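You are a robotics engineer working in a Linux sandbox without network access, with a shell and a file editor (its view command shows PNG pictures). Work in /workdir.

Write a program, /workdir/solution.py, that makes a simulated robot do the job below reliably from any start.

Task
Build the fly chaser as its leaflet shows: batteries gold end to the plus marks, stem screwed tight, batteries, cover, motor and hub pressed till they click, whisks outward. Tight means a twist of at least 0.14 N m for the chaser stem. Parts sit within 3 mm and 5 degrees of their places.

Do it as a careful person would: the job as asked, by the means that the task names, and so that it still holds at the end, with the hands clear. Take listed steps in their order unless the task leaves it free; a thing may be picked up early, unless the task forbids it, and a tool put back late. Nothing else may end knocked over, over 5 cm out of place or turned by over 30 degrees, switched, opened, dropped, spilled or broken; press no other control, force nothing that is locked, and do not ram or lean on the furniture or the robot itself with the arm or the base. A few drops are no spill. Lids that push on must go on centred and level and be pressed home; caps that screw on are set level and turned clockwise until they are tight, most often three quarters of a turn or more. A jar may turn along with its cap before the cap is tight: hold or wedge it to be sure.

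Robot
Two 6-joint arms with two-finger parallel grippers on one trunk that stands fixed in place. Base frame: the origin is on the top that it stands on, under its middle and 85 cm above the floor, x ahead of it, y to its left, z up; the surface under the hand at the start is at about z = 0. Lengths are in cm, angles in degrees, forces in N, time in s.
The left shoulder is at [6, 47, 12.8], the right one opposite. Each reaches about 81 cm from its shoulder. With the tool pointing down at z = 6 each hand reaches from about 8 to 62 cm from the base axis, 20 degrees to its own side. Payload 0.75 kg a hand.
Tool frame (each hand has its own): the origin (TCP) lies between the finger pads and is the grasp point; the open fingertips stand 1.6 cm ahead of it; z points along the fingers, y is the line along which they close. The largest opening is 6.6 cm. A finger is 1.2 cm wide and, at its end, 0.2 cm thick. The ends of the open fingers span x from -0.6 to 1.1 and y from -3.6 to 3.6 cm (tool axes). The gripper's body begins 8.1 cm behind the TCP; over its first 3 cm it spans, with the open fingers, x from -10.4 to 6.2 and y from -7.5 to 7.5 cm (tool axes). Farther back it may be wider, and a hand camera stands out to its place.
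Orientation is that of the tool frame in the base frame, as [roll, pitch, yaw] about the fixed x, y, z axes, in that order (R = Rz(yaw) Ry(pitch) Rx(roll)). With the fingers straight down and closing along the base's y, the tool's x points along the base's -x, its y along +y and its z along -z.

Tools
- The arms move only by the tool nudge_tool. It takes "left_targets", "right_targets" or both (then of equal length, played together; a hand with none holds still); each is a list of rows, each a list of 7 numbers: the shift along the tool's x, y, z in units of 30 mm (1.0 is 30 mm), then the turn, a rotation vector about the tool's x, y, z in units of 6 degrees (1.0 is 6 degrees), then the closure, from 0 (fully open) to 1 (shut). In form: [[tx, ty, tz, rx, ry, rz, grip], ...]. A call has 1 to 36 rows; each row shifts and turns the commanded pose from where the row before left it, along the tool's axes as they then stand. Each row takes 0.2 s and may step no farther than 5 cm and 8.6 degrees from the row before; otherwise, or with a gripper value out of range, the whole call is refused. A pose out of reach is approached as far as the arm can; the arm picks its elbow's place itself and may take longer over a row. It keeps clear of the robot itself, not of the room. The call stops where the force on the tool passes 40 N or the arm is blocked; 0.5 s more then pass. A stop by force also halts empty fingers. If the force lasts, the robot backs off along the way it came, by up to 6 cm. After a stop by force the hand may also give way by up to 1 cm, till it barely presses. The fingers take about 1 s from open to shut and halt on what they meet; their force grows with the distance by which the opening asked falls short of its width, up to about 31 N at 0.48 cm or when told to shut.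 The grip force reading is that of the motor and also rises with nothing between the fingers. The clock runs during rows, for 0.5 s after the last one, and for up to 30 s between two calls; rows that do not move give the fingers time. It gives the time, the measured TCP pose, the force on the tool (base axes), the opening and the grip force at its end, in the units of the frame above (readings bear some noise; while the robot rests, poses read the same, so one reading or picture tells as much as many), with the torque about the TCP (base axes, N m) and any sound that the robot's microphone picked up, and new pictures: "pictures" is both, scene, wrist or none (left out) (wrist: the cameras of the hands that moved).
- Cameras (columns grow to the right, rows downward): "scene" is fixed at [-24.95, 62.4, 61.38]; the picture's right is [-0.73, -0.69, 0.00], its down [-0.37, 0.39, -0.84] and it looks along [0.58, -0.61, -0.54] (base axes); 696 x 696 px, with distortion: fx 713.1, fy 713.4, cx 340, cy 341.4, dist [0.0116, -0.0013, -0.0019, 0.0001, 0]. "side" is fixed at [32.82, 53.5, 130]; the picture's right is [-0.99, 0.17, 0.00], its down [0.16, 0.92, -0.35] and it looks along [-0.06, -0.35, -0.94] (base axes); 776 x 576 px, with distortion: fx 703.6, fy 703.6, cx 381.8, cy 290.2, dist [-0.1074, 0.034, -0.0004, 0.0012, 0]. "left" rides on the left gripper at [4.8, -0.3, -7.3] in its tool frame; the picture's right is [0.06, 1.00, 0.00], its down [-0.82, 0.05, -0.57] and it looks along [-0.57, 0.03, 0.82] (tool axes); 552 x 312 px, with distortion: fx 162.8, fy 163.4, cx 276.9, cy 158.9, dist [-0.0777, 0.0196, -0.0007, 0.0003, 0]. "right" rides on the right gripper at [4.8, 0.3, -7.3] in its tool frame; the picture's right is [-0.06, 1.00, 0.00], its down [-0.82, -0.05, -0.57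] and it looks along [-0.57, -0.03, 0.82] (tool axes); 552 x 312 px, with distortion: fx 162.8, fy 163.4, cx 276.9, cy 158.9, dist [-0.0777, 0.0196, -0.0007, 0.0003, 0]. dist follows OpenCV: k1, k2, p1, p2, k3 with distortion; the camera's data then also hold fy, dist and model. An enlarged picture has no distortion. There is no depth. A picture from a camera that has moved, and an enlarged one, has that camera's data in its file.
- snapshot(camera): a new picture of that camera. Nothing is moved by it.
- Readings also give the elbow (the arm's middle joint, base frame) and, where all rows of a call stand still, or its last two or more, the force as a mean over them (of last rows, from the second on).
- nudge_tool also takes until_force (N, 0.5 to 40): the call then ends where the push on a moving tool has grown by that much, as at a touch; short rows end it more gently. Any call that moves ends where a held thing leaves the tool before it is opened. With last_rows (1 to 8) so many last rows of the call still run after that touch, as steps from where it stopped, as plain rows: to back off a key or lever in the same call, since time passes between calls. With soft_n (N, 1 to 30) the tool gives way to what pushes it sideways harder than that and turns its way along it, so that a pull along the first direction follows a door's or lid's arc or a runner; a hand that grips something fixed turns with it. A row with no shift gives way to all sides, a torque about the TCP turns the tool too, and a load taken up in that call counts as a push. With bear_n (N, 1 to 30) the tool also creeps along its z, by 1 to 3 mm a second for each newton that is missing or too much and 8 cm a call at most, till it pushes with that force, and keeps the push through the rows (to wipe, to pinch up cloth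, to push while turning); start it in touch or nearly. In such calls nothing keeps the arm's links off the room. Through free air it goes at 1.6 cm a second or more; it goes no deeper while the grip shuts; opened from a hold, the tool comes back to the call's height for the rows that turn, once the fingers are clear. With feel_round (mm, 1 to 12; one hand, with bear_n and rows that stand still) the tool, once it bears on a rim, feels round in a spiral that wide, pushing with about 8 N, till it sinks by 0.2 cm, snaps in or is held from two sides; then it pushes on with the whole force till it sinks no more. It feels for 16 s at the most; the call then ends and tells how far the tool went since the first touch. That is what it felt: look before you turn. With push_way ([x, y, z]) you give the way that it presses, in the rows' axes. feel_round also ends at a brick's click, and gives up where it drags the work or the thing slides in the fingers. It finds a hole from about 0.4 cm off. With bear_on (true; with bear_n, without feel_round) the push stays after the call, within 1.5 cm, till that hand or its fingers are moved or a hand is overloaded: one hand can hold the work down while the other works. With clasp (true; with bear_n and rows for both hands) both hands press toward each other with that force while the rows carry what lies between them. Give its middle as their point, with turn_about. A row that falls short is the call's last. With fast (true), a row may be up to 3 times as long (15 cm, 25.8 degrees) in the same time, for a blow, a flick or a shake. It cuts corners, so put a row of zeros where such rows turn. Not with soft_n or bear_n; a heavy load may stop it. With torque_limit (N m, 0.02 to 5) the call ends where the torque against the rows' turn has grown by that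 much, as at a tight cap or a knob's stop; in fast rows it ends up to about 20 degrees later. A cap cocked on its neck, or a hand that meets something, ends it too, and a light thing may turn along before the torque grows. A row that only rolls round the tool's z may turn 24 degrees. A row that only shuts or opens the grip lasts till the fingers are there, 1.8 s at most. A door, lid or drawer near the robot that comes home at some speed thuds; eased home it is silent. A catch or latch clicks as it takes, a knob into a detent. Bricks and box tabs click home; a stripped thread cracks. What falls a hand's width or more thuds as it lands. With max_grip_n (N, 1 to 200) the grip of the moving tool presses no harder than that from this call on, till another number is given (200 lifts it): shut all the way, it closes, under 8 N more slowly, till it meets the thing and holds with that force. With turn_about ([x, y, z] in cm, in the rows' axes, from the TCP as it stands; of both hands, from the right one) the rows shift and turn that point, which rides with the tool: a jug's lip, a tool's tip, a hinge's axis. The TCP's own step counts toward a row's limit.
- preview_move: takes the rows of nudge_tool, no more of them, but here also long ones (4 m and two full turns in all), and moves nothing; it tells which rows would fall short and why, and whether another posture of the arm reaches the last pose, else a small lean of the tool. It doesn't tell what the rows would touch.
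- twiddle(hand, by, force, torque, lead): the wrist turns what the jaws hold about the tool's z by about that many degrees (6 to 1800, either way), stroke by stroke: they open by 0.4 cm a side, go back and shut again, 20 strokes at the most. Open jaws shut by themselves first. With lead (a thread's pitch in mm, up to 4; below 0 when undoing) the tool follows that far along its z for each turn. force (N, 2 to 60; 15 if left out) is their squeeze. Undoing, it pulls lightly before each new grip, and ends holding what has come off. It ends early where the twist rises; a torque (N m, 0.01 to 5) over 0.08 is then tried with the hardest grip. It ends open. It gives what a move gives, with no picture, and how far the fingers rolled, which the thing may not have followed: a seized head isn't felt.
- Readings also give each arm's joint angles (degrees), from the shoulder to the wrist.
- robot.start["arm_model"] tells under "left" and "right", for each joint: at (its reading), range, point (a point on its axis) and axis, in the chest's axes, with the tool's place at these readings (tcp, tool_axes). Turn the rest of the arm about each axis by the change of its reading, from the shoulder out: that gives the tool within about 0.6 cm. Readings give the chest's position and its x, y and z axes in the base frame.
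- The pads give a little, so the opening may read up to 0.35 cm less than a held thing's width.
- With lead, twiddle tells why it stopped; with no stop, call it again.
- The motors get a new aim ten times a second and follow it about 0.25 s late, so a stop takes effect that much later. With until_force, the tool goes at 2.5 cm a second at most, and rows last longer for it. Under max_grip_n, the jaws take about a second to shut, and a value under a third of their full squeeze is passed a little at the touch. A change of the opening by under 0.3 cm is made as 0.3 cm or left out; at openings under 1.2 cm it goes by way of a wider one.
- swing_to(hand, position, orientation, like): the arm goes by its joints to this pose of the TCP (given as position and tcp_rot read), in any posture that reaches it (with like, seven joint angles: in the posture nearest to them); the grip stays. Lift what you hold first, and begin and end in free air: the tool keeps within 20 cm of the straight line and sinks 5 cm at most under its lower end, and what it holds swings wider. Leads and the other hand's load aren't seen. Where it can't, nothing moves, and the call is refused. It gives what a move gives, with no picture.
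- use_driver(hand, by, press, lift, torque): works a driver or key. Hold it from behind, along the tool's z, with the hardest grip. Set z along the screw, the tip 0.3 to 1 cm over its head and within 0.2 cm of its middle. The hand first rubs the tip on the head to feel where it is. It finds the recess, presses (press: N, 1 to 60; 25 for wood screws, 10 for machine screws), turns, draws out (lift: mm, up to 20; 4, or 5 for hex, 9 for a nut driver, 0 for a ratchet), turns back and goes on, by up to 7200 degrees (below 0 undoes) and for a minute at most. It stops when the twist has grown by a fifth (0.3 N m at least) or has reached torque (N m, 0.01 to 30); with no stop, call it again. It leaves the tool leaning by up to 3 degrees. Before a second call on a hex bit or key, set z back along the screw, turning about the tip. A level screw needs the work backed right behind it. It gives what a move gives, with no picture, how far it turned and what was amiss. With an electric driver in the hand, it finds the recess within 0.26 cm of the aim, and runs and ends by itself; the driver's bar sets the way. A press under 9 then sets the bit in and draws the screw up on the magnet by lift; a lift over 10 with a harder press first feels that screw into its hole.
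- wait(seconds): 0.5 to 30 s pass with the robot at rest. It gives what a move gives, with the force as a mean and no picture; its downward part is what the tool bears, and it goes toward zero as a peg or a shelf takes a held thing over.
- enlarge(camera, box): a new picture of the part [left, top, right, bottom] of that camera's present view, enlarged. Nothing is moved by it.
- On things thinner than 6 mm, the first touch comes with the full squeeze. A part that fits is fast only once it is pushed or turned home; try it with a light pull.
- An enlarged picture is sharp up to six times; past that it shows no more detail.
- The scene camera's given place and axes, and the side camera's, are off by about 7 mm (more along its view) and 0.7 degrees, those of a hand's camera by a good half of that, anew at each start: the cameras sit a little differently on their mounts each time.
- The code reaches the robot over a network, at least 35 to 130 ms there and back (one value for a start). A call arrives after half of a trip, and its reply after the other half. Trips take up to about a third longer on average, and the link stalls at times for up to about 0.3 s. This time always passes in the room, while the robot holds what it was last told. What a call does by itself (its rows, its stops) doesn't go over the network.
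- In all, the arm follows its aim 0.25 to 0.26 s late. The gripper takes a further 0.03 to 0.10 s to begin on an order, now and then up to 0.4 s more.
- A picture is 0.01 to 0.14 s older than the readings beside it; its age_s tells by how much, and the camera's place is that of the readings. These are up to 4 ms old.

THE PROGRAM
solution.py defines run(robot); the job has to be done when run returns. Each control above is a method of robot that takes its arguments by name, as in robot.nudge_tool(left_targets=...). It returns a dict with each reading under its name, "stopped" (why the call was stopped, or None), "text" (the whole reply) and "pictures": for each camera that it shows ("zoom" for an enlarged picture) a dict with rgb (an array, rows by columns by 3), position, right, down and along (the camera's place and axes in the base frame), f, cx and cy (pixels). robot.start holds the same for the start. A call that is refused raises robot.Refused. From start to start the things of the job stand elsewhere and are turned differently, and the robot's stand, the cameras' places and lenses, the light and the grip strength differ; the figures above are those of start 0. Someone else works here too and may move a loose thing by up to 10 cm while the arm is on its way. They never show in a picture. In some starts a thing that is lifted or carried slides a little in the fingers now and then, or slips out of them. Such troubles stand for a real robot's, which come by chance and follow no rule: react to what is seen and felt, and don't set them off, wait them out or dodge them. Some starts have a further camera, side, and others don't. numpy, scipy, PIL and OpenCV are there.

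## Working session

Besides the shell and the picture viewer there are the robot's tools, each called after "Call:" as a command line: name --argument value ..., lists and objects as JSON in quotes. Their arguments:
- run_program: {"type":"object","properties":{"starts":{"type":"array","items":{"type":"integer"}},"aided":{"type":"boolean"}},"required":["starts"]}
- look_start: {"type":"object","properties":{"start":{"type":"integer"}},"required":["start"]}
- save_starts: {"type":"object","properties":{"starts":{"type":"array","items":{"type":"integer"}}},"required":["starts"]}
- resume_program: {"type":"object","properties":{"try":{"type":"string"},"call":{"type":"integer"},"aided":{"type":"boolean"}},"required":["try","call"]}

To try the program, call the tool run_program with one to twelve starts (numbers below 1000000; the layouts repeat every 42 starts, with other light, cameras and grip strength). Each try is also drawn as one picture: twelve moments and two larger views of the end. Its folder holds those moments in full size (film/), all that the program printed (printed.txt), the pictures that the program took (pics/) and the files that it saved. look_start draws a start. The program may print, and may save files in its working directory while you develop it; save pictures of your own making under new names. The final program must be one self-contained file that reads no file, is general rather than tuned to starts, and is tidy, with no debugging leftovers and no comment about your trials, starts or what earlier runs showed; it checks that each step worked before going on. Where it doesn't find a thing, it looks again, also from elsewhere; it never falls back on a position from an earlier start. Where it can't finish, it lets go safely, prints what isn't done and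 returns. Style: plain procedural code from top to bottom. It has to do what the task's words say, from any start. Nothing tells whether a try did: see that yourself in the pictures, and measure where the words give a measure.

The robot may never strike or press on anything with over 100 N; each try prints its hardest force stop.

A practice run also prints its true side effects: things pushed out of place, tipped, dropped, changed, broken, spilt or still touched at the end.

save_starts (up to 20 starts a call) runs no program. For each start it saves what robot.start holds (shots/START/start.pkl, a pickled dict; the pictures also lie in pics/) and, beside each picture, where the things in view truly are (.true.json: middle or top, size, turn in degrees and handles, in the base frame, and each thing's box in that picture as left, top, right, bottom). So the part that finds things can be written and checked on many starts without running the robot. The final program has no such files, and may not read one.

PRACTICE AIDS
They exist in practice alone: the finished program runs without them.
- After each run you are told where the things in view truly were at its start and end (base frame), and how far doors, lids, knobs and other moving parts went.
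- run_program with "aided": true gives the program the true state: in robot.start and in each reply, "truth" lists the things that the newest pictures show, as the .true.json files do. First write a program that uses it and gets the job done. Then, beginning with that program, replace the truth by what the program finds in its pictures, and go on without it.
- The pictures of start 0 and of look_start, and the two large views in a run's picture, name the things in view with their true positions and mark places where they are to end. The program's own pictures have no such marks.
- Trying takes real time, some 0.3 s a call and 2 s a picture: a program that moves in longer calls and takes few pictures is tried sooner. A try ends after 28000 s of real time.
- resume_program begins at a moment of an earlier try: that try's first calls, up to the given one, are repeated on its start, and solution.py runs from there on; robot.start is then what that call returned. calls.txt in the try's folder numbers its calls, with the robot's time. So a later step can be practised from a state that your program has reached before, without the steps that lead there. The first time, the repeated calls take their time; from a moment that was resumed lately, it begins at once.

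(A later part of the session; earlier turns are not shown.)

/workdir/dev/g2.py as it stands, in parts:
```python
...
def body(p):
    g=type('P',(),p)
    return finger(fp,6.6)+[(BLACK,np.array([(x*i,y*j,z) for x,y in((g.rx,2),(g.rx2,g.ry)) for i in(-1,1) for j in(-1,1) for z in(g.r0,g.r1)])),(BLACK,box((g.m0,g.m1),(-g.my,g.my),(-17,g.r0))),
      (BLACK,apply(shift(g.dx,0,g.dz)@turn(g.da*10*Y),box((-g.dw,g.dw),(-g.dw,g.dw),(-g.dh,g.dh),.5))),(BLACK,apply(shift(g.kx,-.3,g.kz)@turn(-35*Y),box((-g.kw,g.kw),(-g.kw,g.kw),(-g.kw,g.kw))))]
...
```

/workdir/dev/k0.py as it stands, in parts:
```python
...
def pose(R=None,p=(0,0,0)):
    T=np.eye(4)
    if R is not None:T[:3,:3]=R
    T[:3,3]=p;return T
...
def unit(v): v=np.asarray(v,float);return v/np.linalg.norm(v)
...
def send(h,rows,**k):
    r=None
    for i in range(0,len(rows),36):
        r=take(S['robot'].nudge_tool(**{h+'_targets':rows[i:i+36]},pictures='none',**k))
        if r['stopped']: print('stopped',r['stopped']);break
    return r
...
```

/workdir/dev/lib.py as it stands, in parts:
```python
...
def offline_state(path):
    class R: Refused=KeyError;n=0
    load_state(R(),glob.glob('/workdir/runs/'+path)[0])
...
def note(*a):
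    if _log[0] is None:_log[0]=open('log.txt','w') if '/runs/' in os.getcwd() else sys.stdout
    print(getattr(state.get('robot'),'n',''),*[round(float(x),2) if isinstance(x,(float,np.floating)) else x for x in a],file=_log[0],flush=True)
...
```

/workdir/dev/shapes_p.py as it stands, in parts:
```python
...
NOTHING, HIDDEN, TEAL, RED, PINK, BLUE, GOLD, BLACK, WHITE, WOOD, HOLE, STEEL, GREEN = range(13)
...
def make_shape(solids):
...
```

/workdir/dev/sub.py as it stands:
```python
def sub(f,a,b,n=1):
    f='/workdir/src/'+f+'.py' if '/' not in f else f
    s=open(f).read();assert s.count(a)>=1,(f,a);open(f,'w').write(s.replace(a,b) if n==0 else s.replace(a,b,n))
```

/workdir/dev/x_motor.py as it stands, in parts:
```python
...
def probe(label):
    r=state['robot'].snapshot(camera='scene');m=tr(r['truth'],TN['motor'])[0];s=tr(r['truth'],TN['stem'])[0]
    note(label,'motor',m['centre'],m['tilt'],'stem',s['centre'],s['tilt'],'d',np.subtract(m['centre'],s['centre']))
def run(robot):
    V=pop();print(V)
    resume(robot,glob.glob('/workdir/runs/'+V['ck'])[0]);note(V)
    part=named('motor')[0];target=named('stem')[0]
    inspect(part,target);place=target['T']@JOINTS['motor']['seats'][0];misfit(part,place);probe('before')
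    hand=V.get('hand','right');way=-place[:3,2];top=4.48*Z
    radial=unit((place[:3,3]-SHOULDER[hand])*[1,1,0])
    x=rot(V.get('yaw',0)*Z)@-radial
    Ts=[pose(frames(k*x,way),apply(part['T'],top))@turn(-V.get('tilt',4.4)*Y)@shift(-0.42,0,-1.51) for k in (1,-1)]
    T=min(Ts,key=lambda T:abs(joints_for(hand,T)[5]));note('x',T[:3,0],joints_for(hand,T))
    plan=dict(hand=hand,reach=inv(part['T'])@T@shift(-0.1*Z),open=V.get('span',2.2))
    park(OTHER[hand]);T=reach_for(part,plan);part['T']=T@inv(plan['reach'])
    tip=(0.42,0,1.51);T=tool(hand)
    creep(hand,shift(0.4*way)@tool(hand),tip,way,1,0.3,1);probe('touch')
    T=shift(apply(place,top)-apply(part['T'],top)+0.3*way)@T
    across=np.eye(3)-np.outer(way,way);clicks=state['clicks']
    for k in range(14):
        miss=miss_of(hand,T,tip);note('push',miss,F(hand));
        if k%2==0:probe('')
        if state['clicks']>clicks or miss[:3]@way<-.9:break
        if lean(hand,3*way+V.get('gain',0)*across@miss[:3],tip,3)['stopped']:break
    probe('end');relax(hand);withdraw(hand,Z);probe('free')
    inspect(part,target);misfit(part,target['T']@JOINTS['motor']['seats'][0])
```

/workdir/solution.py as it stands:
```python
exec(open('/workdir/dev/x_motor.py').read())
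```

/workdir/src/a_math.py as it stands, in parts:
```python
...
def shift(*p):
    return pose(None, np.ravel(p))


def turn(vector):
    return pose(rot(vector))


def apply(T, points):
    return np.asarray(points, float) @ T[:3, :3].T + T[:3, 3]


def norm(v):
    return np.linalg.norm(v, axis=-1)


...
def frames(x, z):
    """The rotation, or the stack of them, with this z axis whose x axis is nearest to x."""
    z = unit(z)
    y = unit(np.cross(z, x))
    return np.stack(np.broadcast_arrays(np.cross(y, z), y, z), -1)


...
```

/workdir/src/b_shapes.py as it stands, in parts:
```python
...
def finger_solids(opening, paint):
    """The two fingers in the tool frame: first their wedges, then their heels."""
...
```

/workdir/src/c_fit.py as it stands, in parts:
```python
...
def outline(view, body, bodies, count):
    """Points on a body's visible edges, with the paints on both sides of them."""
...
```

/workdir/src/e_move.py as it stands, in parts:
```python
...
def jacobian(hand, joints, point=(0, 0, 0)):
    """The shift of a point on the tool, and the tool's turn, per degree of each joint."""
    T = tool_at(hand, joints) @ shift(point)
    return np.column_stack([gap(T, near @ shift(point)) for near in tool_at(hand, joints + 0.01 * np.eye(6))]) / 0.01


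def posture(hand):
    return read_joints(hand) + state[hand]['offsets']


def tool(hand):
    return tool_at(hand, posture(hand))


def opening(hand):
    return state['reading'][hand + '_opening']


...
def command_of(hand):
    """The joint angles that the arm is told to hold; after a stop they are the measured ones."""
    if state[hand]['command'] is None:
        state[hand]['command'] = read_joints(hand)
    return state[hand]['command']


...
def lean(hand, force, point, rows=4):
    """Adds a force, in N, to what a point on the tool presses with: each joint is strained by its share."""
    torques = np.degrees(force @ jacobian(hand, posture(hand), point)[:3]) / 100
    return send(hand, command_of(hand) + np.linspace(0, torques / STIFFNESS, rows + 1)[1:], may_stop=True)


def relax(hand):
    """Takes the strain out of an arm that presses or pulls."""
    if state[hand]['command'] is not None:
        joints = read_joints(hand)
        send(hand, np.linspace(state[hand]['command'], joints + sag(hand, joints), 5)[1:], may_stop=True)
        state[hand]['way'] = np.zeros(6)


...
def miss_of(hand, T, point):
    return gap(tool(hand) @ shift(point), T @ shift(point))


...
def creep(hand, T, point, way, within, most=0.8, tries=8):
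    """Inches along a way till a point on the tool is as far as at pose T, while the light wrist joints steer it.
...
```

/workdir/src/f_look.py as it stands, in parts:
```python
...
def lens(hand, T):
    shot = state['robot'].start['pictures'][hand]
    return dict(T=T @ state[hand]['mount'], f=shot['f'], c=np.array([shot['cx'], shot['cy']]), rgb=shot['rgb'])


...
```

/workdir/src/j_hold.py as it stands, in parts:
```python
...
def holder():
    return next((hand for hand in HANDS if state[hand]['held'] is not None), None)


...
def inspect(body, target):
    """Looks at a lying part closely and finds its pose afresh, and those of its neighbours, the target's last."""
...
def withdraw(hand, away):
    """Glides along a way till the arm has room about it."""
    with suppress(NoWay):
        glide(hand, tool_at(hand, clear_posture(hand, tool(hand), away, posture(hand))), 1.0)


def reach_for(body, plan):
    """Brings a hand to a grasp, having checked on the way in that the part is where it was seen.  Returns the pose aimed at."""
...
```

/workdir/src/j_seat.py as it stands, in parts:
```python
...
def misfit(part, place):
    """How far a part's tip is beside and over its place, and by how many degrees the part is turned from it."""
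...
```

Call:
resume_program --try "048_start0" --call 840 --aided true

```text
start 0: the program ran to its end; ended at 1074 s after 47 calls; force stops 0; side effects: none; picture: runs/051_start0/film.png
truly, at the start (base frame, cm): fly chaser base middle [23.0, -0.1, 2.8], turned -18.0 degrees; pink fly whisk middle [33.4, 30.1, 2.0], turned 146.0 degrees; pink fly whisk middle [40.5, 15.7, 2.3], turned 116.0 degrees; chaser battery middle [23.0, 29.3, 1.5], turned 61.0 degrees; chaser battery middle [48.8, 34.0, 0.7], turned 117.0 degrees; battery cover middle [21.6, -14.0, 2.8], turned -156.0 degrees; chaser stem middle [37.7, -14.0, 7.5], turned 90.0 degrees; motor head middle [46.2, -15.2, 1.6], turned 20.0 degrees; red rotor hub middle [29.5, -22.5, 1.6], turned -155.0 degrees; market dial scale pan middle [58.4, 22.7, 20.3], slid to 0.0 (shut 0.0, open 1.6); small parts board middle [32.2, 1.0, 1.6], turned -90.0 degrees; fly chaser leaflet middle [58.0, -9.5, 13.3], turned -90.0 degrees; market dial scale middle [58.0, 22.7, 8.5], turned -94.0 degrees; cookie can lid middle [26.5, 38.5, 0.2], turned 90.0 degrees; label printer print button middle [51.0, 39.5, 7.8], slid to -0.0 (shut 0.0, open 0.2); order card middle [28.0, -37.0, 0.0], turned -90.0 degrees
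truly, at the end (base frame, cm): fly chaser base middle [23.1, -0.2, 2.8], turned -21.0 degrees; pink fly whisk middle [33.5, 30.1, 2.0], turned 146.0 degrees; pink fly whisk middle [40.5, 15.7, 2.3], turned 116.0 degrees; battery cover middle [20.2, 0.9, 4.7], turned -21.0 degrees; chaser stem middle [27.1, -1.8, 10.1], turned 87.0 degrees; motor head middle [27.0, -1.9, 18.3], turned 87.0 degrees; red rotor hub middle [29.5, -22.5, 1.6], turned -155.0 degrees; small parts board middle [32.2, 1.0, 1.6], turned -90.0 degrees; empty cookie can middle [27.0, 49.0, 5.0], turned 90.0 degrees; cookie can lid middle [27.0, 60.0, 10.2], turned 90.0 degrees; cookie can lid middle [26.5, 38.5, 0.2], turned 90.0 degrees; full cookie can middle [27.0, 60.0, 5.0], turned 90.0 degrees; label printer print button middle [51.0, 39.5, 7.8], slid to -0.0 (shut 0.0, open 0.2); market dial scale pan middle [58.4, 22.7, 20.3], slid to 0.0 (shut 0.0, open 1.6); label printer roll cover middle [58.3, 42.0, 10.4], turned to -0.0 degrees (shut 0.0, open 100.0); label printer middle [53.3, 42.0, 5.1], turned -90.0 degrees
truly, parts that move: market dial scale pan slides from 0 (shut) to 16 (open) mm: 0 at the start, 0 to 0 on the way, 0 at the end; label printer print button slides from 0 (shut) to 2 (open) mm: -0 at the start, -0 to -0 on the way, -0 at the end; label printer roll cover turns from 0 (shut) to 100 (open) degrees: -0 at the start, -0 to -0 on the way, -0 at the end
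{'ck': '048_start0/ck_0840*', 'span': 2.2, 'gain': 0, 'yaw': 90}
```

```bash
cd /workdir/runs; cut -c1-170 05[01]*/log.txt; ls 049*
```

```text
840 {'ck': '048_start0/ck_0840*', 'span': 2.2, 'gain': 3}
849 motor    m0.63 d[-19.51  13.32  17.67] yaw -177 tilt 3/90
849   by stem 0.66 [ 0.03  0.01 -0.04 -0.05 -0.21 -0.  ]
849 misfit [-0.16 -0.01  0.77] 1.48
850 before motor [26.8, -1.8, 19.2] 3 stem [27.1, -1.8, 10.1] 2 d [-0.3  0.   9.1]
850 x [-0.42 -0.9  -0.09] [66.21 25.78 54.41 -1.79 94.44  0.87]
855 hover 0.66 112 [-0.01 -0.05  0.17  0.45 -0.68 -1.56]
859 creep 196:-15,-4/0 104:-6,8/-1 13:-3,6/0 [-0.03  0.03  0.18]
862 creep 40:0,0/0 38:-2,-3/1 34:-3,-8/2 [ 0.02 -0.04 -0.3 ]
863 touch motor [26.8, -1.8, 19.1] 3 stem [27.1, -1.8, 10.1] 2 d [-0.3  0.   9. ]
863 push [ 0.34  0.08 -1.13 -0.38  0.26 -0.08] [6.3, 11.8, 9.1]
864  motor [26.8, -1.8, 19.1] 3 stem [27.1, -1.8, 10.1] 2 d [-0.3  0.   9. ]
865 push [ 0.3   0.21 -0.94 -0.06  0.11  0.12] [3.1, 8.4, 7.8]
866 push [ 0.28  0.25 -0.85 -0.02  0.06  0.26] [1.5, 4.2, 7.1]
867  motor [26.9, -1.9, 18.8] 6 stem [27.3, -1.7, 10.1] 1 d [-0.4 -0.2  8.7]
868 push [ 0.29  0.25 -0.83  0.02  0.03  0.25] [-1.4, -2.8, 6.9]
869 push [ 0.25  0.21 -0.71  0.17 -0.02  0.28] [-5.8, -9.4, 5.7]
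870  motor [27.0, -1.8, 18.7] 5 stem [27.3, -1.7, 10.1] 1 d [-0.3 -0.1  8.6]
871 push [ 0.2   0.19 -0.59  0.36 -0.09  0.33] [-5.9, -6.4, 9.5]
872 nudge_tool {'heard': 'snap'}
872 push [ 0.17  0.18 -0.32  0.36 -0.17  0.35] [-5.6, -6.1, 11.4]
873  motor [27.0, -1.8, 18.3] 5 stem [27.3, -1.7, 10.1] 1 d [-0.3 -0.1  8.2]
874 end motor [27.0, -1.8, 18.3] 5 stem [27.3, -1.7, 10.1] 1 d [-0.3 -0.1  8.2]
877 free motor [26.8, -1.9, 18.3] 5 stem [27.2, -1.8, 10.1] 2 d [-0.4 -0.1  8.2]
884 motor    m0.66 d[-19.54  13.18  16.78] yaw -157 tilt 6/90
884   by stem 0.52 [-0.17 -0.05 -0.24 -0.11  0.29 -0.31]
884 misfit [-0.04  0.06  0.13] 4.8
840 {'ck': '048_start0/ck_0840*', 'span': 2.2, 'gain': 0, 'yaw': 90}
849 motor    m0.63 d[-19.52  13.33  17.66] yaw -175 tilt 3/90
849   by stem 0.63 [-0.12  0.02 -0.08 -0.15  0.36 -0.09]
849 misfit [-0.15 -0.02  0.8 ] 2.01
850 before motor [26.8, -1.8, 19.2] 3 stem [27.1, -1.8, 10.1] 2 d [-0.3  0.   9.1]
850 x [ 0.91 -0.42 -0.06] [ 64.55  29.69  47.85   3.26 101.81 -89.86]
855 hover 0.73 116 [ 0.05 -0.04  0.21 -0.04  0.4   0.65]
859 creep 190:1,-3/0 172:-6,-1/0 67:-6,13/-2 [-0.04  0.04  0.04]
863 creep 40:0,0/0 32:-2,-2/0 29:-3,-6/1 25:-2,-7/2 [ 0.01 -0.03 -0.24]
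864 touch motor [26.8, -1.8, 19.1] 3 stem [27.1, -1.8, 10.1] 2 d [-0.3  0.   9. ]
864 push [ 0.21  0.07 -1.14 -0.69  0.17  0.13] [6.2, 14.7, 7.9]
865  motor [26.8, -1.8, 19.1] 3 stem [27.1, -1.8, 10.1] 2 d [-0.3  0.   9. ]
866 push [ 0.28  0.19 -1.07 -0.62  0.04 -0.05] [6.7, 14.5, 9.9]
867 push [ 0.32  0.41 -1.07  0.05 -0.07 -0.07] [-6.6, -12.1, -3.1]
868  motor [26.7, -2.0, 18.9] 7 stem [27.1, -1.8, 10.1] 2 d [-0.4 -0.2  8.8]
869 push [ 0.21  0.29 -0.9  -0.    0.07 -0.02] [-4.8, -8.5, 1.0]
870 push [ 0.06  0.29 -0.79  0.02 -0.02  0.15] [-3.3, -9.0, 4.4]
871  motor [26.9, -1.9, 18.8] 3 stem [27.1, -1.8, 10.1] 2 d [-0.2 -0.1  8.7]
872 push [-0.12  0.3  -0.71  0.06  0.05  0.33] [3.0, 4.3, 14.7]
873 push [-0.22  0.29 -0.57 -0.09  0.21  0.35] [6.1, 11.2, 20.0]
874  motor [27.0, -1.9, 18.6] 4 stem [27.1, -1.8, 10.1] 2 d [-0.1 -0.1  8.5]
875 nudge_tool {'heard': 'snap'}
875 push [-0.21  0.29 -0.29  0.31 -0.08  0.35] [-1.6, -5.5, 11.6]
876 end motor [27.0, -1.9, 18.3] 4 stem [27.1, -1.8, 10.1] 2 d [-0.1 -0.1  8.2]
879 free motor [27.0, -1.9, 18.3] 3 stem [27.1, -1.8, 10.1] 2 d [-0.1 -0.1  8.2]
887 motor    m0.67 d[-19.26  13.21  16.71] yaw -63 tilt 3/90
887   by stem 0.5 [-0.05 -0.09 -0.3  -0.34 -0.61 -0.36]
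887 misfit [ 0.04 -0.02  0.14] 4.74
calls.txt
film
film.png
log.txt
pics
printed.txt
rec.pkl
solution.py
```

```bash
cd /workdir; python3 - <<'EOF'
exec(open('/workdir/dev/sub.py').read())
f='/workdir/dev/x_motor.py'
sub(f,"""        if lean(hand,3*way+V.get('gain',0)*across@miss[:3],tip,3)['stopped']:break
""","""        if lean(hand,3*way,tip,3)['stopped']:break
        for _ in range(2):
            m=across@miss_of(hand,T,tip)[:3]
            if norm(m)>.06 and state['clicks']==clicks:steer(hand,tip,across,V.get('gain',0)*m)
    if V.get('wiggle'):
        probe('snap')
        for d in (X,-X,-X,X,Y,-Y,-Y,Y):
            for _ in range(2):steer(hand,tip,across,.3*d)
            note(miss_of(hand,T,tip));probe('wiggle')
""")
sub(f,"def run(","""def steer(hand,tip,across,m):
    J=jacobian(hand,posture(hand),tip)
    send(hand,[command_of(hand)+NIMBLE*np.linalg.lstsq(across@J[:3]*NIMBLE,m)[0]],may_stop=True)
def run(""")
sub(f,"r=state['robot'].snapshot","state['robot'].wait(seconds=.5);r=state['robot'].snapshot")
EOF
cat > dev/queue.txt <<'EOF'
ck='048_start0/ck_0840*',span=2.2,gain=.8,yaw=90,wiggle=1
ck='048_start0/ck_0840*',span=2.2,gain=.8
EOF
```

```text
(no output)
```

Call:
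resume_program --try "048_start0" --call 840 --aided true

```text
start 0: the program ran to its end; ended at 1111 s after 93 calls; force stops 0; side effects: none; picture: runs/052_start0/film.png
truly, at the start (base frame, cm): fly chaser base middle [23.0, -0.1, 2.8], turned -18.0 degrees; pink fly whisk middle [33.4, 30.1, 2.0], turned 146.0 degrees; pink fly whisk middle [40.5, 15.7, 2.3], turned 116.0 degrees; chaser battery middle [23.0, 29.3, 1.5], turned 61.0 degrees; chaser battery middle [48.8, 34.0, 0.7], turned 117.0 degrees; battery cover middle [21.6, -14.0, 2.8], turned -156.0 degrees; chaser stem middle [37.7, -14.0, 7.5], turned 90.0 degrees; motor head middle [46.2, -15.2, 1.6], turned 20.0 degrees; red rotor hub middle [29.5, -22.5, 1.6], turned -155.0 degrees; market dial scale pan middle [58.4, 22.7, 20.3], slid to 0.0 (shut 0.0, open 1.6); small parts board middle [32.2, 1.0, 1.6], turned -90.0 degrees; fly chaser leaflet middle [58.0, -9.5, 13.3], turned -90.0 degrees; market dial scale middle [58.0, 22.7, 8.5], turned -94.0 degrees; cookie can lid middle [26.5, 38.5, 0.2], turned 90.0 degrees; label printer print button middle [51.0, 39.5, 7.8], slid to -0.0 (shut 0.0, open 0.2); order card middle [28.0, -37.0, 0.0], turned -90.0 degrees
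truly, at the end (base frame, cm): fly chaser base middle [23.0, -0.2, 2.8], turned -21.0 degrees; pink fly whisk middle [33.4, 30.1, 2.0], turned 146.0 degrees; pink fly whisk middle [40.5, 15.7, 2.3], turned 116.0 degrees; battery cover middle [20.1, 0.9, 4.7], turned -21.0 degrees; chaser stem middle [27.1, -1.8, 10.1], turned 87.0 degrees; motor head middle [26.8, -1.8, 18.3], turned 87.0 degrees; red rotor hub middle [29.5, -22.5, 1.6], turned -155.0 degrees; small parts board middle [32.2, 1.0, 1.6], turned -90.0 degrees; empty cookie can middle [27.0, 49.0, 5.0], turned 90.0 degrees; cookie can lid middle [27.0, 60.0, 10.2], turned 90.0 degrees; cookie can lid middle [26.5, 38.5, 0.2], turned 90.0 degrees; full cookie can middle [27.0, 60.0, 5.0], turned 90.0 degrees; label printer print button middle [51.0, 39.5, 7.8], slid to -0.0 (shut 0.0, open 0.2); market dial scale pan middle [58.4, 22.7, 20.3], slid to 0.0 (shut 0.0, open 1.6); label printer roll cover middle [58.3, 42.0, 10.4], turned to -0.0 degrees (shut 0.0, open 100.0); label printer middle [53.3, 42.0, 5.1], turned -90.0 degrees
truly, parts that move: market dial scale pan slides from 0 (shut) to 16 (open) mm: 0 at the start, 0 to 0 on the way, 0 at the end; label printer print button slides from 0 (shut) to 2 (open) mm: -0 at the start, -0 to -0 on the way, -0 at the end; label printer roll cover turns from 0 (shut) to 100 (open) degrees: -0 at the start, -0 to -0 on the way, -0 at the end
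{'ck': '048_start0/ck_0840*', 'span': 2.2, 'gain': 0.8, 'yaw': 90, 'wiggle': 1}
```

Call:
resume_program --try "048_start0" --call 840 --aided true

```text
start 0: the program ran to its end; ended at 1089 s after 65 calls; force stops 0; side effects: none; picture: runs/053_start0/film.png
truly, at the start (base frame, cm): fly chaser base middle [23.0, -0.1, 2.8], turned -18.0 degrees; pink fly whisk middle [33.4, 30.1, 2.0], turned 146.0 degrees; pink fly whisk middle [40.5, 15.7, 2.3], turned 116.0 degrees; chaser battery middle [23.0, 29.3, 1.5], turned 61.0 degrees; chaser battery middle [48.8, 34.0, 0.7], turned 117.0 degrees; battery cover middle [21.6, -14.0, 2.8], turned -156.0 degrees; chaser stem middle [37.7, -14.0, 7.5], turned 90.0 degrees; motor head middle [46.2, -15.2, 1.6], turned 20.0 degrees; red rotor hub middle [29.5, -22.5, 1.6], turned -155.0 degrees; market dial scale pan middle [58.4, 22.7, 20.3], slid to 0.0 (shut 0.0, open 1.6); small parts board middle [32.2, 1.0, 1.6], turned -90.0 degrees; fly chaser leaflet middle [58.0, -9.5, 13.3], turned -90.0 degrees; market dial scale middle [58.0, 22.7, 8.5], turned -94.0 degrees; cookie can lid middle [26.5, 38.5, 0.2], turned 90.0 degrees; label printer print button middle [51.0, 39.5, 7.8], slid to -0.0 (shut 0.0, open 0.2); order card middle [28.0, -37.0, 0.0], turned -90.0 degrees
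truly, at the end (base frame, cm): fly chaser base middle [23.1, -0.2, 2.8], turned -21.0 degrees; pink fly whisk middle [33.5, 30.1, 2.0], turned 146.0 degrees; pink fly whisk middle [40.5, 15.7, 2.3], turned 116.0 degrees; battery cover middle [20.2, 0.9, 4.7], turned -21.0 degrees; chaser stem middle [27.2, -1.8, 10.1], turned 87.0 degrees; motor head middle [26.7, -1.9, 18.3], turned 87.0 degrees; red rotor hub middle [29.5, -22.5, 1.6], turned -155.0 degrees; small parts board middle [32.2, 1.0, 1.6], turned -90.0 degrees; empty cookie can middle [27.0, 49.0, 5.0], turned 90.0 degrees; cookie can lid middle [27.0, 60.0, 10.2], turned 90.0 degrees; cookie can lid middle [26.5, 38.5, 0.2], turned 90.0 degrees; fly chaser leaflet middle [58.0, -9.5, 13.3], turned -90.0 degrees; cashew cookie middle [27.0, 60.0, 4.3], turned 90.0 degrees; full cookie can middle [27.0, 60.0, 5.0], turned 90.0 degrees; label printer print button middle [51.0, 39.5, 7.8], slid to -0.0 (shut 0.0, open 0.2); market dial scale pan middle [58.4, 22.7, 20.3], slid to 0.0 (shut 0.0, open 1.6)
truly, parts that move: market dial scale pan slides from 0 (shut) to 16 (open) mm: 0 at the start, 0 to 0 on the way, 0 at the end; label printer print button slides from 0 (shut) to 2 (open) mm: -0 at the start, -0 to -0 on the way, -0 at the end; label printer roll cover turns from 0 (shut) to 100 (open) degrees: -0 at the start, -0 to -0 on the way, -0 at the end
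{'ck': '048_start0/ck_0840*', 'span': 2.2, 'gain': 0.8}
```

```bash
cd /workdir/runs; cut -c1-170 05[23]*/log.txt | grep -v 'creep\|hover\| by '
```

```text
840 {'ck': '048_start0/ck_0840*', 'span': 2.2, 'gain': 0.8, 'yaw': 90, 'wiggle': 1}
849 motor    m0.65 d[-19.52  13.31  17.67] yaw -172 tilt 3/90
849 misfit [-0.23 -0.01  0.73] 1.55
851 before motor [26.8, -1.8, 19.2] 3 stem [27.1, -1.8, 10.1] 2 d [-0.3  0.   9.1]
851 x [ 0.91 -0.42 -0.06] [ 64.4   29.54  48.1    3.57 101.6  -89.89]
865 touch motor [26.7, -1.9, 19.1] 4 stem [27.1, -1.8, 10.1] 2 d [-0.4 -0.1  9. ]
865 push [ 0.31  0.14 -1.12 -0.24  0.14 -0.04] [0.7, 0.4, -0.2]
867  motor [26.7, -1.9, 19.1] 4 stem [27.1, -1.8, 10.1] 2 d [-0.4 -0.1  9. ]
870 push [ 0.18  0.02 -0.98 -0.61  0.61 -0.07] [0.2, -0.6, 2.6]
872 push [ 0.    0.04 -0.96 -0.4   1.04  0.03] [-5.4, -13.1, -2.5]
874  motor [26.9, -1.8, 19.0] 0 stem [27.1, -1.8, 10.1] 2 d [-0.2  0.   8.9]
875 push [-0.01 -0.02 -0.71 -0.35  1.04  0.12] [2.8, 2.8, 8.6]
876 push [-0.04 -0.01 -0.63 -0.36  1.15  0.16] [5.7, 8.9, 14.6]
878  motor [27.0, -1.8, 18.7] 1 stem [27.1, -1.8, 10.1] 2 d [-0.1  0.   8.6]
879 push [-0.03  0.02 -0.56 -0.44  1.15  0.09] [4.5, 9.8, 16.9]
882 push [-0.07  0.05 -0.48 -0.21  0.75  0.27] [-1.6, -6.3, 10.6]
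884  motor [27.0, -1.8, 18.6] 1 stem [27.1, -1.8, 10.1] 2 d [-0.1  0.   8.5]
885 nudge_tool {'heard': 'snap'}
885 push [-0.02  0.06 -0.21 -0.27  0.57  0.3 ] [-1.2, -5.4, 12.0]
887 snap motor [26.9, -1.8, 18.3] 0 stem [27.1, -1.8, 10.1] 2 d [-0.2  0.   8.2]
889 [-0.15  0.04 -0.13 -0.17  1.17  0.31]
891 wiggle motor [27.1, -1.8, 18.3] 1 stem [27.2, -1.8, 10.1] 1 d [-0.1  0.   8.2]
893 [ 0.07  0.05 -0.16  0.01  0.63  0.15]
895 wiggle motor [26.9, -1.8, 18.3] 1 stem [27.1, -1.8, 10.1] 2 d [-0.2  0.   8.2]
897 [ 0.2   0.02 -0.19 -0.28 -0.64  0.26]
899 wiggle motor [26.8, -1.8, 18.3] 2 stem [27.1, -1.8, 10.1] 2 d [-0.3  0.   8.2]
901 [ 0.15  0.03 -0.19 -0.07 -0.22  0.21]
903 wiggle motor [26.9, -1.8, 18.3] 1 stem [27.1, -1.8, 10.1] 2 d [-0.2  0.   8.2]
905 [-0.07 -0.15 -0.13 -0.43  0.19  0.33]
907 wiggle motor [27.0, -1.6, 18.2] 1 stem [27.2, -1.7, 10.1] 1 d [-0.2  0.1  8.1]
909 [-0.02 -0.07 -0.12 -0.26  0.32  0.27]
911 wiggle motor [27.0, -1.7, 18.2] 1 stem [27.2, -1.8, 10.1] 1 d [-0.2  0.1  8.1]
913 [ 0.2   0.15 -0.19  0.61  0.22  0.03]
915 wiggle motor [26.8, -1.9, 18.3] 2 stem [27.1, -1.8, 10.1] 2 d [-0.3 -0.1  8.2]
917 [ 0.07 -0.   -0.17  0.26  0.32  0.12]
919 wiggle motor [26.9, -1.8, 18.2] 2 stem [27.1, -1.8, 10.1] 2 d [-0.2  0.   8.1]
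921 end motor [26.9, -1.8, 18.2] 2 stem [27.1, -1.8, 10.1] 2 d [-0.2  0.   8.1]
925 free motor [26.8, -1.8, 18.3] 2 stem [27.1, -1.8, 10.1] 2 d [-0.3  0.   8.2]
933 motor    m0.64 d[-19.5   13.29  16.66] yaw 142 tilt 2/90
933 misfit [ 0.14 -0.07  0.03] 0.55
840 {'ck': '048_start0/ck_0840*', 'span': 2.2, 'gain': 0.8}
849 motor    m0.60 d[-19.55  13.34  17.64] yaw -172 tilt 3/90
849 misfit [-0.18 -0.03  0.8 ] 1.97
851 before motor [26.8, -1.8, 19.2] 3 stem [27.1, -1.8, 10.1] 2 d [-0.3  0.   9.1]
851 x [-0.42 -0.9  -0.09] [65.99 26.18 53.78 -1.2  95.05  0.69]
868 touch motor [26.8, -1.9, 19.1] 5 stem [27.1, -1.8, 10.1] 2 d [-0.3 -0.1  9. ]
868 push [ 0.33  0.29 -1.04 -0.27  0.31  0.58] [-1.2, -2.9, 0.0]
870  motor [26.8, -1.9, 19.1] 5 stem [27.1, -1.8, 10.1] 2 d [-0.3 -0.1  9. ]
873 push [ 0.06 -0.11 -1.06 -1.15  1.33  0.48] [-1.3, -2.1, 2.6]
876 push [ 0.11 -0.01 -0.82 -0.68  1.42  0.49] [0.2, 0.7, 3.8]
878  motor [27.0, -1.8, 18.9] 4 stem [27.3, -1.7, 10.1] 1 d [-0.3 -0.1  8.8]
881 push [ 0.11 -0.13 -0.7  -0.54  1.91  0.28] [0.8, 5.4, 10.3]
884 push [ 0.19 -0.08 -0.64 -0.31  2.23  0.1 ] [-4.0, -3.2, 9.2]
886  motor [27.0, -1.7, 18.7] 4 stem [27.3, -1.7, 10.1] 1 d [-0.3  0.   8.6]
889 push [ 0.14 -0.1  -0.54 -0.07  2.7   0.07] [-2.3, 5.1, 17.4]
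890 nudge_tool {'heard': 'snap'}
890 push [ 0.23  0.   -0.24  0.45  2.56  0.  ] [-2.1, 2.3, 16.8]
892  motor [27.0, -1.8, 18.3] 6 stem [27.3, -1.7, 10.1] 1 d [-0.3 -0.1  8.2]
894 end motor [27.0, -1.8, 18.3] 6 stem [27.3, -1.7, 10.1] 1 d [-0.3 -0.1  8.2]
898 free motor [26.7, -1.9, 18.3] 6 stem [27.2, -1.8, 10.1] 2 d [-0.5 -0.1  8.2]
905 motor    m0.65 d[-19.58  13.21  16.73] yaw -172 tilt 6/90
905 misfit [-0.    0.05  0.18] 4.76
```

```bash
cd /workdir; python3 - <<'EOF'
exec(open('/workdir/dev/sub.py').read())
f='/workdir/dev/x_motor.py'
sub(f,"            m=across@miss_of(hand,T,tip)[:3]\n","            d=unit(np.cross(T[:3,1],way));m=d*(d@miss_of(hand,T,tip)[:3])\n")
sub(f,"""@turn(-V.get('tilt',4.4)*Y)@shift(-0.42,0,-1.51) for k in (1,-1)]
""","""@turn(-V.get('tilt',4.4)*Y)@shift(-np.array(V.get('tip',(.42,0,1.51)))) for k in (1,-1)]
""")
sub(f,"tip=(0.42,0,1.51);","tip=V.get('tip',(0.42,0,1.51));")
EOF
cat > dev/queue.txt <<'EOF'
ck='048_start0/ck_0840*',span=2.2,gain=.8
ck='048_start0/ck_0840*',span=2.2,gain=.8,tilt=20,tip=(.93,0,1.47)
ck='048_start0/ck_0840*',span=2.2,gain=.8,tilt=-20,tip=(-.1,0,1.55)
EOF
```

```text
(no output)
```

Call:
resume_program --try "048_start0" --call 840 --aided true

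```text
start 0: the program ran to its end; ended at 1088 s after 62 calls; force stops 0; side effects: none; picture: runs/054_start0/film.png
truly, at the start (base frame, cm): fly chaser base middle [23.0, -0.1, 2.8], turned -18.0 degrees; pink fly whisk middle [33.4, 30.1, 2.0], turned 146.0 degrees; pink fly whisk middle [40.5, 15.7, 2.3], turned 116.0 degrees; chaser battery middle [23.0, 29.3, 1.5], turned 61.0 degrees; chaser battery middle [48.8, 34.0, 0.7], turned 117.0 degrees; battery cover middle [21.6, -14.0, 2.8], turned -156.0 degrees; chaser stem middle [37.7, -14.0, 7.5], turned 90.0 degrees; motor head middle [46.2, -15.2, 1.6], turned 20.0 degrees; red rotor hub middle [29.5, -22.5, 1.6], turned -155.0 degrees; market dial scale pan middle [58.4, 22.7, 20.3], slid to 0.0 (shut 0.0, open 1.6); small parts board middle [32.2, 1.0, 1.6], turned -90.0 degrees; fly chaser leaflet middle [58.0, -9.5, 13.3], turned -90.0 degrees; market dial scale middle [58.0, 22.7, 8.5], turned -94.0 degrees; cookie can lid middle [26.5, 38.5, 0.2], turned 90.0 degrees; label printer print button middle [51.0, 39.5, 7.8], slid to -0.0 (shut 0.0, open 0.2); order card middle [28.0, -37.0, 0.0], turned -90.0 degrees
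truly, at the end (base frame, cm): fly chaser base middle [23.1, -0.1, 2.8], turned -21.0 degrees; pink fly whisk middle [33.5, 30.1, 2.0], turned 146.0 degrees; pink fly whisk middle [40.5, 15.7, 2.3], turned 116.0 degrees; battery cover middle [20.2, 0.9, 4.7], turned -21.0 degrees; chaser stem middle [27.1, -1.8, 10.1], turned 87.0 degrees; motor head middle [26.8, -1.8, 18.3], turned 87.0 degrees; red rotor hub middle [29.5, -22.5, 1.6], turned -155.0 degrees; small parts board middle [32.2, 1.0, 1.6], turned -90.0 degrees; empty cookie can middle [27.0, 49.0, 5.0], turned 90.0 degrees; cookie can lid middle [27.0, 60.0, 10.2], turned 90.0 degrees; cookie can lid middle [26.5, 38.5, 0.2], turned 90.0 degrees; fly chaser leaflet middle [58.0, -9.5, 13.3], turned -90.0 degrees; cashew cookie middle [27.0, 60.0, 4.3], turned 90.0 degrees; full cookie can middle [27.0, 60.0, 5.0], turned 90.0 degrees; label printer print button middle [51.0, 39.5, 7.8], slid to -0.0 (shut 0.0, open 0.2); market dial scale pan middle [58.4, 22.7, 20.3], slid to 0.0 (shut 0.0, open 1.6)
truly, parts that move: market dial scale pan slides from 0 (shut) to 16 (open) mm: 0 at the start, 0 to 0 on the way, 0 at the end; label printer print button slides from 0 (shut) to 2 (open) mm: -0 at the start, -0 to -0 on the way, -0 at the end; label printer roll cover turns from 0 (shut) to 100 (open) degrees: -0 at the start, -0 to -0 on the way, -0 at the end
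{'ck': '048_start0/ck_0840*', 'span': 2.2, 'gain': 0.8}
```

Call:
resume_program --try "048_start0" --call 840 --aided true

```text
start 0: the program ran to its end; ended at 1084 s after 58 calls; force stops 0; side effects: none; picture: runs/055_start0/film.png
truly, at the start (base frame, cm): fly chaser base middle [23.0, -0.1, 2.8], turned -18.0 degrees; pink fly whisk middle [33.4, 30.1, 2.0], turned 146.0 degrees; pink fly whisk middle [40.5, 15.7, 2.3], turned 116.0 degrees; chaser battery middle [23.0, 29.3, 1.5], turned 61.0 degrees; chaser battery middle [48.8, 34.0, 0.7], turned 117.0 degrees; battery cover middle [21.6, -14.0, 2.8], turned -156.0 degrees; chaser stem middle [37.7, -14.0, 7.5], turned 90.0 degrees; motor head middle [46.2, -15.2, 1.6], turned 20.0 degrees; red rotor hub middle [29.5, -22.5, 1.6], turned -155.0 degrees; market dial scale pan middle [58.4, 22.7, 20.3], slid to 0.0 (shut 0.0, open 1.6); small parts board middle [32.2, 1.0, 1.6], turned -90.0 degrees; fly chaser leaflet middle [58.0, -9.5, 13.3], turned -90.0 degrees; market dial scale middle [58.0, 22.7, 8.5], turned -94.0 degrees; cookie can lid middle [26.5, 38.5, 0.2], turned 90.0 degrees; label printer print button middle [51.0, 39.5, 7.8], slid to -0.0 (shut 0.0, open 0.2); order card middle [28.0, -37.0, 0.0], turned -90.0 degrees
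truly, at the end (base frame, cm): fly chaser base middle [23.1, -0.1, 2.8], turned -21.0 degrees; pink fly whisk middle [33.5, 30.1, 2.0], turned 146.0 degrees; pink fly whisk middle [40.5, 15.7, 2.3], turned 116.0 degrees; battery cover middle [20.2, 0.9, 4.7], turned -21.0 degrees; chaser stem middle [27.1, -1.8, 10.1], turned 87.0 degrees; motor head middle [26.8, -1.8, 18.3], turned 87.0 degrees; red rotor hub middle [29.5, -22.5, 1.6], turned -155.0 degrees; empty cookie can middle [27.0, 49.0, 5.0], turned 90.0 degrees; small parts board middle [32.2, 1.0, 1.6], turned -90.0 degrees; cookie can lid middle [27.0, 60.0, 10.2], turned 90.0 degrees; cookie can lid middle [26.5, 38.5, 0.2], turned 90.0 degrees; cashew cookie middle [27.0, 60.0, 4.3], turned 90.0 degrees; full cookie can middle [27.0, 60.0, 5.0], turned 90.0 degrees; label printer print button middle [51.0, 39.5, 7.8], slid to -0.0 (shut 0.0, open 0.2); fly chaser leaflet middle [58.0, -9.5, 13.3], turned -90.0 degrees; can seamer lifting lever middle [47.8, 62.0, 12.4], turned to 0.0 degrees (shut 0.0, open 50.0)
truly, parts that move: market dial scale pan slides from 0 (shut) to 16 (open) mm: 0 at the start, 0 to 0 on the way, 0 at the end; label printer print button slides from 0 (shut) to 2 (open) mm: -0 at the start, -0 to -0 on the way, -0 at the end; label printer roll cover turns from 0 (shut) to 100 (open) degrees: -0 at the start, -0 to -0 on the way, -0 at the end; can seamer lifting lever turns from 0 (shut) to 50 (open) degrees: 0 at the start, 0 to 0 on the way, 0 at the end
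{'ck': '048_start0/ck_0840*', 'span': 2.2, 'gain': 0.8, 'tilt': 20, 'tip': (0.93, 0, 1.47)}
```

Call:
resume_program --try "048_start0" --call 840 --aided true

```text
start 0: the program crashed; ended at 1041 s after 12 calls; force stops 0; side effects: none; picture: runs/056_start0/film.png
truly, at the start (base frame, cm): fly chaser base middle [23.0, -0.1, 2.8], turned -18.0 degrees; pink fly whisk middle [33.4, 30.1, 2.0], turned 146.0 degrees; pink fly whisk middle [40.5, 15.7, 2.3], turned 116.0 degrees; chaser battery middle [23.0, 29.3, 1.5], turned 61.0 degrees; chaser battery middle [48.8, 34.0, 0.7], turned 117.0 degrees; battery cover middle [21.6, -14.0, 2.8], turned -156.0 degrees; chaser stem middle [37.7, -14.0, 7.5], turned 90.0 degrees; motor head middle [46.2, -15.2, 1.6], turned 20.0 degrees; red rotor hub middle [29.5, -22.5, 1.6], turned -155.0 degrees; market dial scale pan middle [58.4, 22.7, 20.3], slid to 0.0 (shut 0.0, open 1.6); small parts board middle [32.2, 1.0, 1.6], turned -90.0 degrees; fly chaser leaflet middle [58.0, -9.5, 13.3], turned -90.0 degrees; market dial scale middle [58.0, 22.7, 8.5], turned -94.0 degrees; cookie can lid middle [26.5, 38.5, 0.2], turned 90.0 degrees; label printer print button middle [51.0, 39.5, 7.8], slid to -0.0 (shut 0.0, open 0.2); order card middle [28.0, -37.0, 0.0], turned -90.0 degrees
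truly, at the end (base frame, cm): fly chaser base middle [23.1, -0.2, 2.8], turned -21.0 degrees; pink fly whisk middle [33.5, 30.1, 2.0], turned 146.0 degrees; pink fly whisk middle [40.5, 15.7, 2.3], turned 116.0 degrees; battery cover middle [20.2, 0.9, 4.7], turned -21.0 degrees; chaser stem middle [27.1, -1.8, 10.1], turned 87.0 degrees; motor head middle [26.8, -1.8, 19.2], turned 87.0 degrees; red rotor hub middle [29.5, -22.5, 1.6], turned -155.0 degrees; small parts board middle [32.2, 1.0, 1.6], turned -90.0 degrees; empty cookie can middle [27.0, 49.0, 5.0], turned 90.0 degrees; cookie can lid middle [27.0, 60.0, 10.2], turned 90.0 degrees; cookie can lid middle [26.5, 38.5, 0.2], turned 90.0 degrees; fly chaser leaflet middle [58.0, -9.5, 13.3], turned -90.0 degrees; full cookie can middle [27.0, 60.0, 5.0], turned 90.0 degrees; label printer print button middle [51.0, 39.5, 7.8], slid to -0.0 (shut 0.0, open 0.2); cashew cookie middle [27.0, 60.0, 2.5], turned 90.0 degrees; cashew cookie middle [27.0, 60.0, 1.6], turned 90.0 degrees
truly, parts that move: market dial scale pan slides from 0 (shut) to 16 (open) mm: 0 at the start, 0 to 0 on the way, 0 at the end; label printer print button slides from 0 (shut) to 2 (open) mm: -0 at the start, -0 to -0 on the way, -0 at the end; label printer roll cover turns from 0 (shut) to 100 (open) degrees: -0 at the start, -0 to -0 on the way, -0 at the end
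{'ck': '048_start0/ck_0840*', 'span': 2.2, 'gain': 0.8, 'tilt': -20, 'tip': (-0.1, 0, 1.55)}
Traceback (most recent call last):
  File "<string>", line 24, in run
  File "/workdir/src/j_hold.py", line 117, in reach_for
    approach(hand, T, -T[:3, 2])
    ~~~~~~~~^^^^^^^^^^^^^^^^^^^^
  File "/workdir/src/j_hold.py", line 104, in approach
    travel(hand, clear_posture(hand, T, away))
                 ~~~~~~~~~~~~~^^^^^^^^^^^^^^^
  File "/workdir/src/j_hold.py", line 95, in clear_posture
    raise NoWay('the place is out of reach')
<run_path>.NoWay: the place is out of reach
```

```bash
cd /workdir/runs; cut -c1-170 05[456]*/log.txt | grep -v 'creep\|hover\| by \|before\| m0'
```

```text
840 {'ck': '048_start0/ck_0840*', 'span': 2.2, 'gain': 0.8}
849 misfit [-0.18 -0.03  0.79] 2.23
851 x [-0.42 -0.9  -0.09] [65.96 26.22 53.7  -1.14 95.16  0.68]
868 touch motor [26.8, -1.9, 19.1] 4 stem [27.1, -1.8, 10.1] 2 d [-0.3 -0.1  9. ]
868 push [ 0.42  0.29 -1.21 -0.44  0.28  0.05] [-1.0, -3.5, -1.4]
870  motor [26.8, -1.9, 19.1] 4 stem [27.1, -1.8, 10.1] 2 d [-0.3 -0.1  9. ]
873 push [ 0.28  0.05 -1.13 -1.08  0.58  0.16] [-3.7, -8.2, -2.7]
876 push [ 0.18 -0.12 -0.96 -1.47  0.84  0.24] [5.1, 8.4, 9.9]
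878  motor [27.0, -1.7, 18.8] 2 stem [27.2, -1.7, 10.1] 2 d [-0.2  0.   8.7]
879 push [ 0.19 -0.08 -0.95 -1.38  0.81  0.25] [0.2, -0.2, 7.8]
882 push [ 0.13 -0.03 -0.77 -1.14  0.91  0.27] [1.6, 2.3, 13.2]
884  motor [27.0, -1.7, 18.7] 2 stem [27.3, -1.7, 10.1] 1 d [-0.3  0.   8.6]
885 push [ 0.09 -0.07 -0.72 -1.38  1.03  0.28] [4.1, 5.9, 16.9]
887 nudge_tool {'heard': 'snap'}
887 push [ 0.15  0.03 -0.34 -0.66  0.62  0.3 ] [-2.9, -6.1, 12.5]
889  motor [27.0, -1.7, 18.3] 3 stem [27.3, -1.7, 10.1] 1 d [-0.3  0.   8.2]
891 end motor [27.0, -1.7, 18.3] 3 stem [27.3, -1.7, 10.1] 1 d [-0.3  0.   8.2]
895 free motor [26.8, -1.8, 18.3] 3 stem [27.1, -1.8, 10.1] 2 d [-0.3  0.   8.2]
902 misfit [0.   0.05 0.18] 2.57
840 {'ck': '048_start0/ck_0840*', 'span': 2.2, 'gain': 0.8, 'tilt': 20, 'tip': (0.93, 0, 1.47)}
849 misfit [-0.2   0.01  0.74] 1.52
851 x [-0.39 -0.85 -0.36] [66.25 13.41 75.33 -2.01 70.24  1.27]
870 touch motor [26.8, -1.8, 19.0] 3 stem [27.2, -1.8, 10.1] 2 d [-0.4  0.   8.9]
870 push [ 0.33  0.03 -0.94 -0.23  0.24 -0.04] [1.9, 0.6, 8.3]
872  motor [26.8, -1.8, 18.9] 3 stem [27.1, -1.8, 10.1] 2 d [-0.3  0.   8.8]
875 push [ 0.23  0.03 -0.58 -0.24  0.52 -0.01] [-1.1, -3.3, 5.3]
878 push [ 0.19 -0.04 -0.57 -0.31  0.56 -0.  ] [0.2, -1.2, 11.0]
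880  motor [27.0, -1.7, 18.7] 3 stem [27.3, -1.7, 10.1] 1 d [-0.3  0.   8.6]
881 push [ 0.14 -0.12 -0.53 -0.57  0.77 -0.05] [1.0, -0.2, 12.0]
882 push [ 0.2  -0.05 -0.47 -0.34  0.57 -0.03] [0.3, -0.8, 15.3]
884  motor [27.0, -1.7, 18.6] 3 stem [27.3, -1.7, 10.1] 1 d [-0.3  0.   8.5]
885 nudge_tool {'heard': 'snap'}
885 push [ 0.14 -0.07 -0.13 -0.1   0.48 -0.  ] [2.3, 5.4, 20.3]
887 end motor [27.0, -1.6, 18.3] 3 stem [27.2, -1.7, 10.1] 1 d [-0.2  0.1  8.2]
891 free motor [26.8, -1.8, 18.3] 3 stem [27.1, -1.8, 10.1] 2 d [-0.3  0.   8.2]
898 misfit [ 0.02  0.04 -0.23] 1.83
840 {'ck': '048_start0/ck_0840*', 'span': 2.2, 'gain': 0.8, 'tilt': -20, 'tip': (-0.1, 0, 1.55)}
849 misfit [-0.19 -0.01  0.78] 1.64
851 x [-0.4  -0.85  0.33] [65.78   nan   nan   nan   nan   nan]
```

```bash
cd /workdir/runs; awk '$1>=823 && $1<=900' 048_start7/log.txt | cut -c1-170 | head -40; sed -n 828,858p 048_start7/calls.txt | cut -c1-110; ls 048_start7/pics | wc -l; ls 048_start7/pics | sed -n '330,380p' | grep png | tr '\n' ' '
```

```text
823 hub      m0.76 d[-20.99  21.86  18.54] yaw 158 tilt 5/0
823   by motor 0.73 [ 0.01  0.   -0.04 -0.5   0.77  0.29]
823 misfit [ 0.04 -0.01  0.04] 0.62
823 HOME hub [([14.4, -12.5, 20.1], -113.0, 5)]
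831 whisk    m0.67 d[0.12 0.26 0.09] yaw 0 tilt 3/3
831   by board 0.64 [-0.08 -0.1  -0.1  -0.   -0.    0.01]
831 misfit [ 32.8   11.06 -20.67] 96.39
831 plan left direct 13.72 [0.55 0.   1.95] [-0.55  0.25 -0.8 ] 1.4 1.8 
836 hover 0.89 124 [ 0.12 -0.07 -0.01 -0.02  0.31 -0.23]
842 creep 190:-1,-4/0 173:-1,3/0 143:0,-4/0 129:-1,-7/0 28:6,-15/0 [ 0.11 -0.07  0.11]
843 shut 1.3 28.7
847 held 0.68 [  0.35   0.08  -0.52  -5.25 -10.86  -1.3 ]
847 carry left relay 23.65
847 lay [33.62 -4.49  2.23] [-0.05  0.07  1.  ]
853 held 0.0 [-0.12 -0.08  0.2   2.22 10.53 -2.42]
853 TROUBLE the whisk does not show in the fingers
864 chaser 0.75 [ 0.33  0.21  0.17 -0.79 -0.99  4.13]
866 held 0.0 [-0.12 -0.02  0.23  0.47 10.97 -1.3 ]
866 TROUBLE the whisk does not show in the fingers
875 chaser 0.71 [ 0.05  0.02 -0.   -0.1  -0.08 -0.1 ]
877 held 0.0 [-0.37  0.03  0.63  2.28  9.03 -2.  ]
877 TROUBLE the whisk does not show in the fingers
887 chaser 0.66 [-0.05 -0.02 -0.08 -0.08 -0.06 -0.19]
887 lay [26.02  9.27  2.23] [0.04 0.08 1.  ]
893 held 0.0 [ -0.65   0.06   0.13   0.35 -11.74  -1.57]
893 TROUBLE the whisk does not show in the fingers
828 997.0 s enlarge
829 999.1 s swing_to
830 1000.2 s wait
831 1000.4 s enlarge
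832 1003.3 s nudge_tool
833 1007.4 s swing_to
834 1008.5 s nudge_tool
835 1009.6 s wait
836 1009.8 s enlarge
837 1010.9 s nudge_tool
838 1011.8 s nudge_tool
839 1012.6 s nudge_tool
840 1013.5 s nudge_tool
841 1014.3 s nudge_tool
842 1015.2 s nudge_tool
843 1016.2 s nudge_tool
844 1017.9 s nudge_tool
845 1019.0 s wait
846 1019.1 s enlarge
847 1019.3 s enlarge
848 1025.0 s swing_to
849 1026.5 s swing_to
850 1027.9 s swing_to
851 1029.0 s wait
852 1029.2 s enlarge
853 1029.3 s enlarge
854 1031.7 s nudge_tool
855 1033.2 s nudge_tool
856 1034.7 s swing_to
857 1036.2 s swing_to
858 1037.1 s nudge_tool
0ls: cannot access '048_start7/pics': No such file or directory
ls: cannot access '048_start7/pics': No such file or directory
```

```bash
cd /workdir; ls runs/048_start7/ck* | tail -5; ls runs/048_start7/film; cat > /tmp/t1.py <<'EOF'
exec(open('/workdir/dev/lib.py').read())
offline_state('048_start7/ck_084*')
hand=holder();body=state[hand]['held'];T=tool(hand);print(hand,body['in_hand'])
cam=lens(hand,T);cam['rgb']=np.zeros((312*2,552*2,3),np.float32);cam['f']*=2;cam['c']=cam['c']*2
fing=dict(shape=make_shape(finger_solids(opening(hand), HIDDEN)),T=T)
pinch=T@shift(.2,0,1.2);ims=[]
for p in(-20,-10,0,10,20,40):
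    b=dict(body,T=pinch@turn(p*Y)@inv(pinch)@body['T'])
    l=outline(cam,b,[b,fing],160);print(p,len(l['px']),l['px'].min(0),l['px'].max(0))
EOF
python3 /tmp/t1.py
```

```text
runs/048_start7/ck_0816_hub.pkl
runs/048_start7/ck_0823_hub_home.pkl
runs/048_start7/ck_0844_whisk.pkl
runs/048_start7/ck_1003_whisk.pkl
runs/048_start7/ck_1037_whisk.pkl
left [[ 0.81  0.   -0.59  0.74]
 [ 0.   -1.    0.    0.  ]
 [-0.59  0.   -0.81  1.73]
 [ 0.    0.    0.    1.  ]]
-20 133 [525.42   6.2 ] [661.59 311.5 ]
-10 13 [536.53 237.51] [585.18 310.87]
0 18 [536.31 239.02] [584.29 309.54]
10 45 [536.79  10.51] [727.87 307.84]
20 60 [532.34 172.51] [723.96 304.92]
40 27 [549.46 198.71] [586.43 288.87]ls: cannot access 'runs/048_start7/film': No such file or directory
```

```bash
cd /workdir; cat >> dev/x_motor.py <<'EOF'
    for d in V.get('rock',[]):
        place=target['T']@JOINTS['motor']['seats'][0]
        T=pose(frames(x,way),apply(part['T'],top)+d[0]*x+d[1]*np.cross(way,x))@turn(-4.4*Y)@shift(-.42,0,-1.51)
        plan=dict(hand=hand,reach=inv(part['T'])@T@shift(-0.1*Z),open=0.1)
        reach_for(part,plan);creep(hand,shift(0.4*way)@tool(hand),tip,way,1,0.3,1)
        for _ in range(d[2]):lean(hand,3*way,tip,3)
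        probe('rock');relax(hand);withdraw(hand,Z);probe('free')
        inspect(part,target);misfit(part,target['T']@JOINTS['motor']['seats'][0])
EOF
cat > dev/queue.txt <<'EOF'
ck='048_start0/ck_0840*',span=2.2,gain=0,rock=[(-1.35,0,4),(0,1.35,5),(0,-1.35,5)]
EOF
```

```text
(no output)
```

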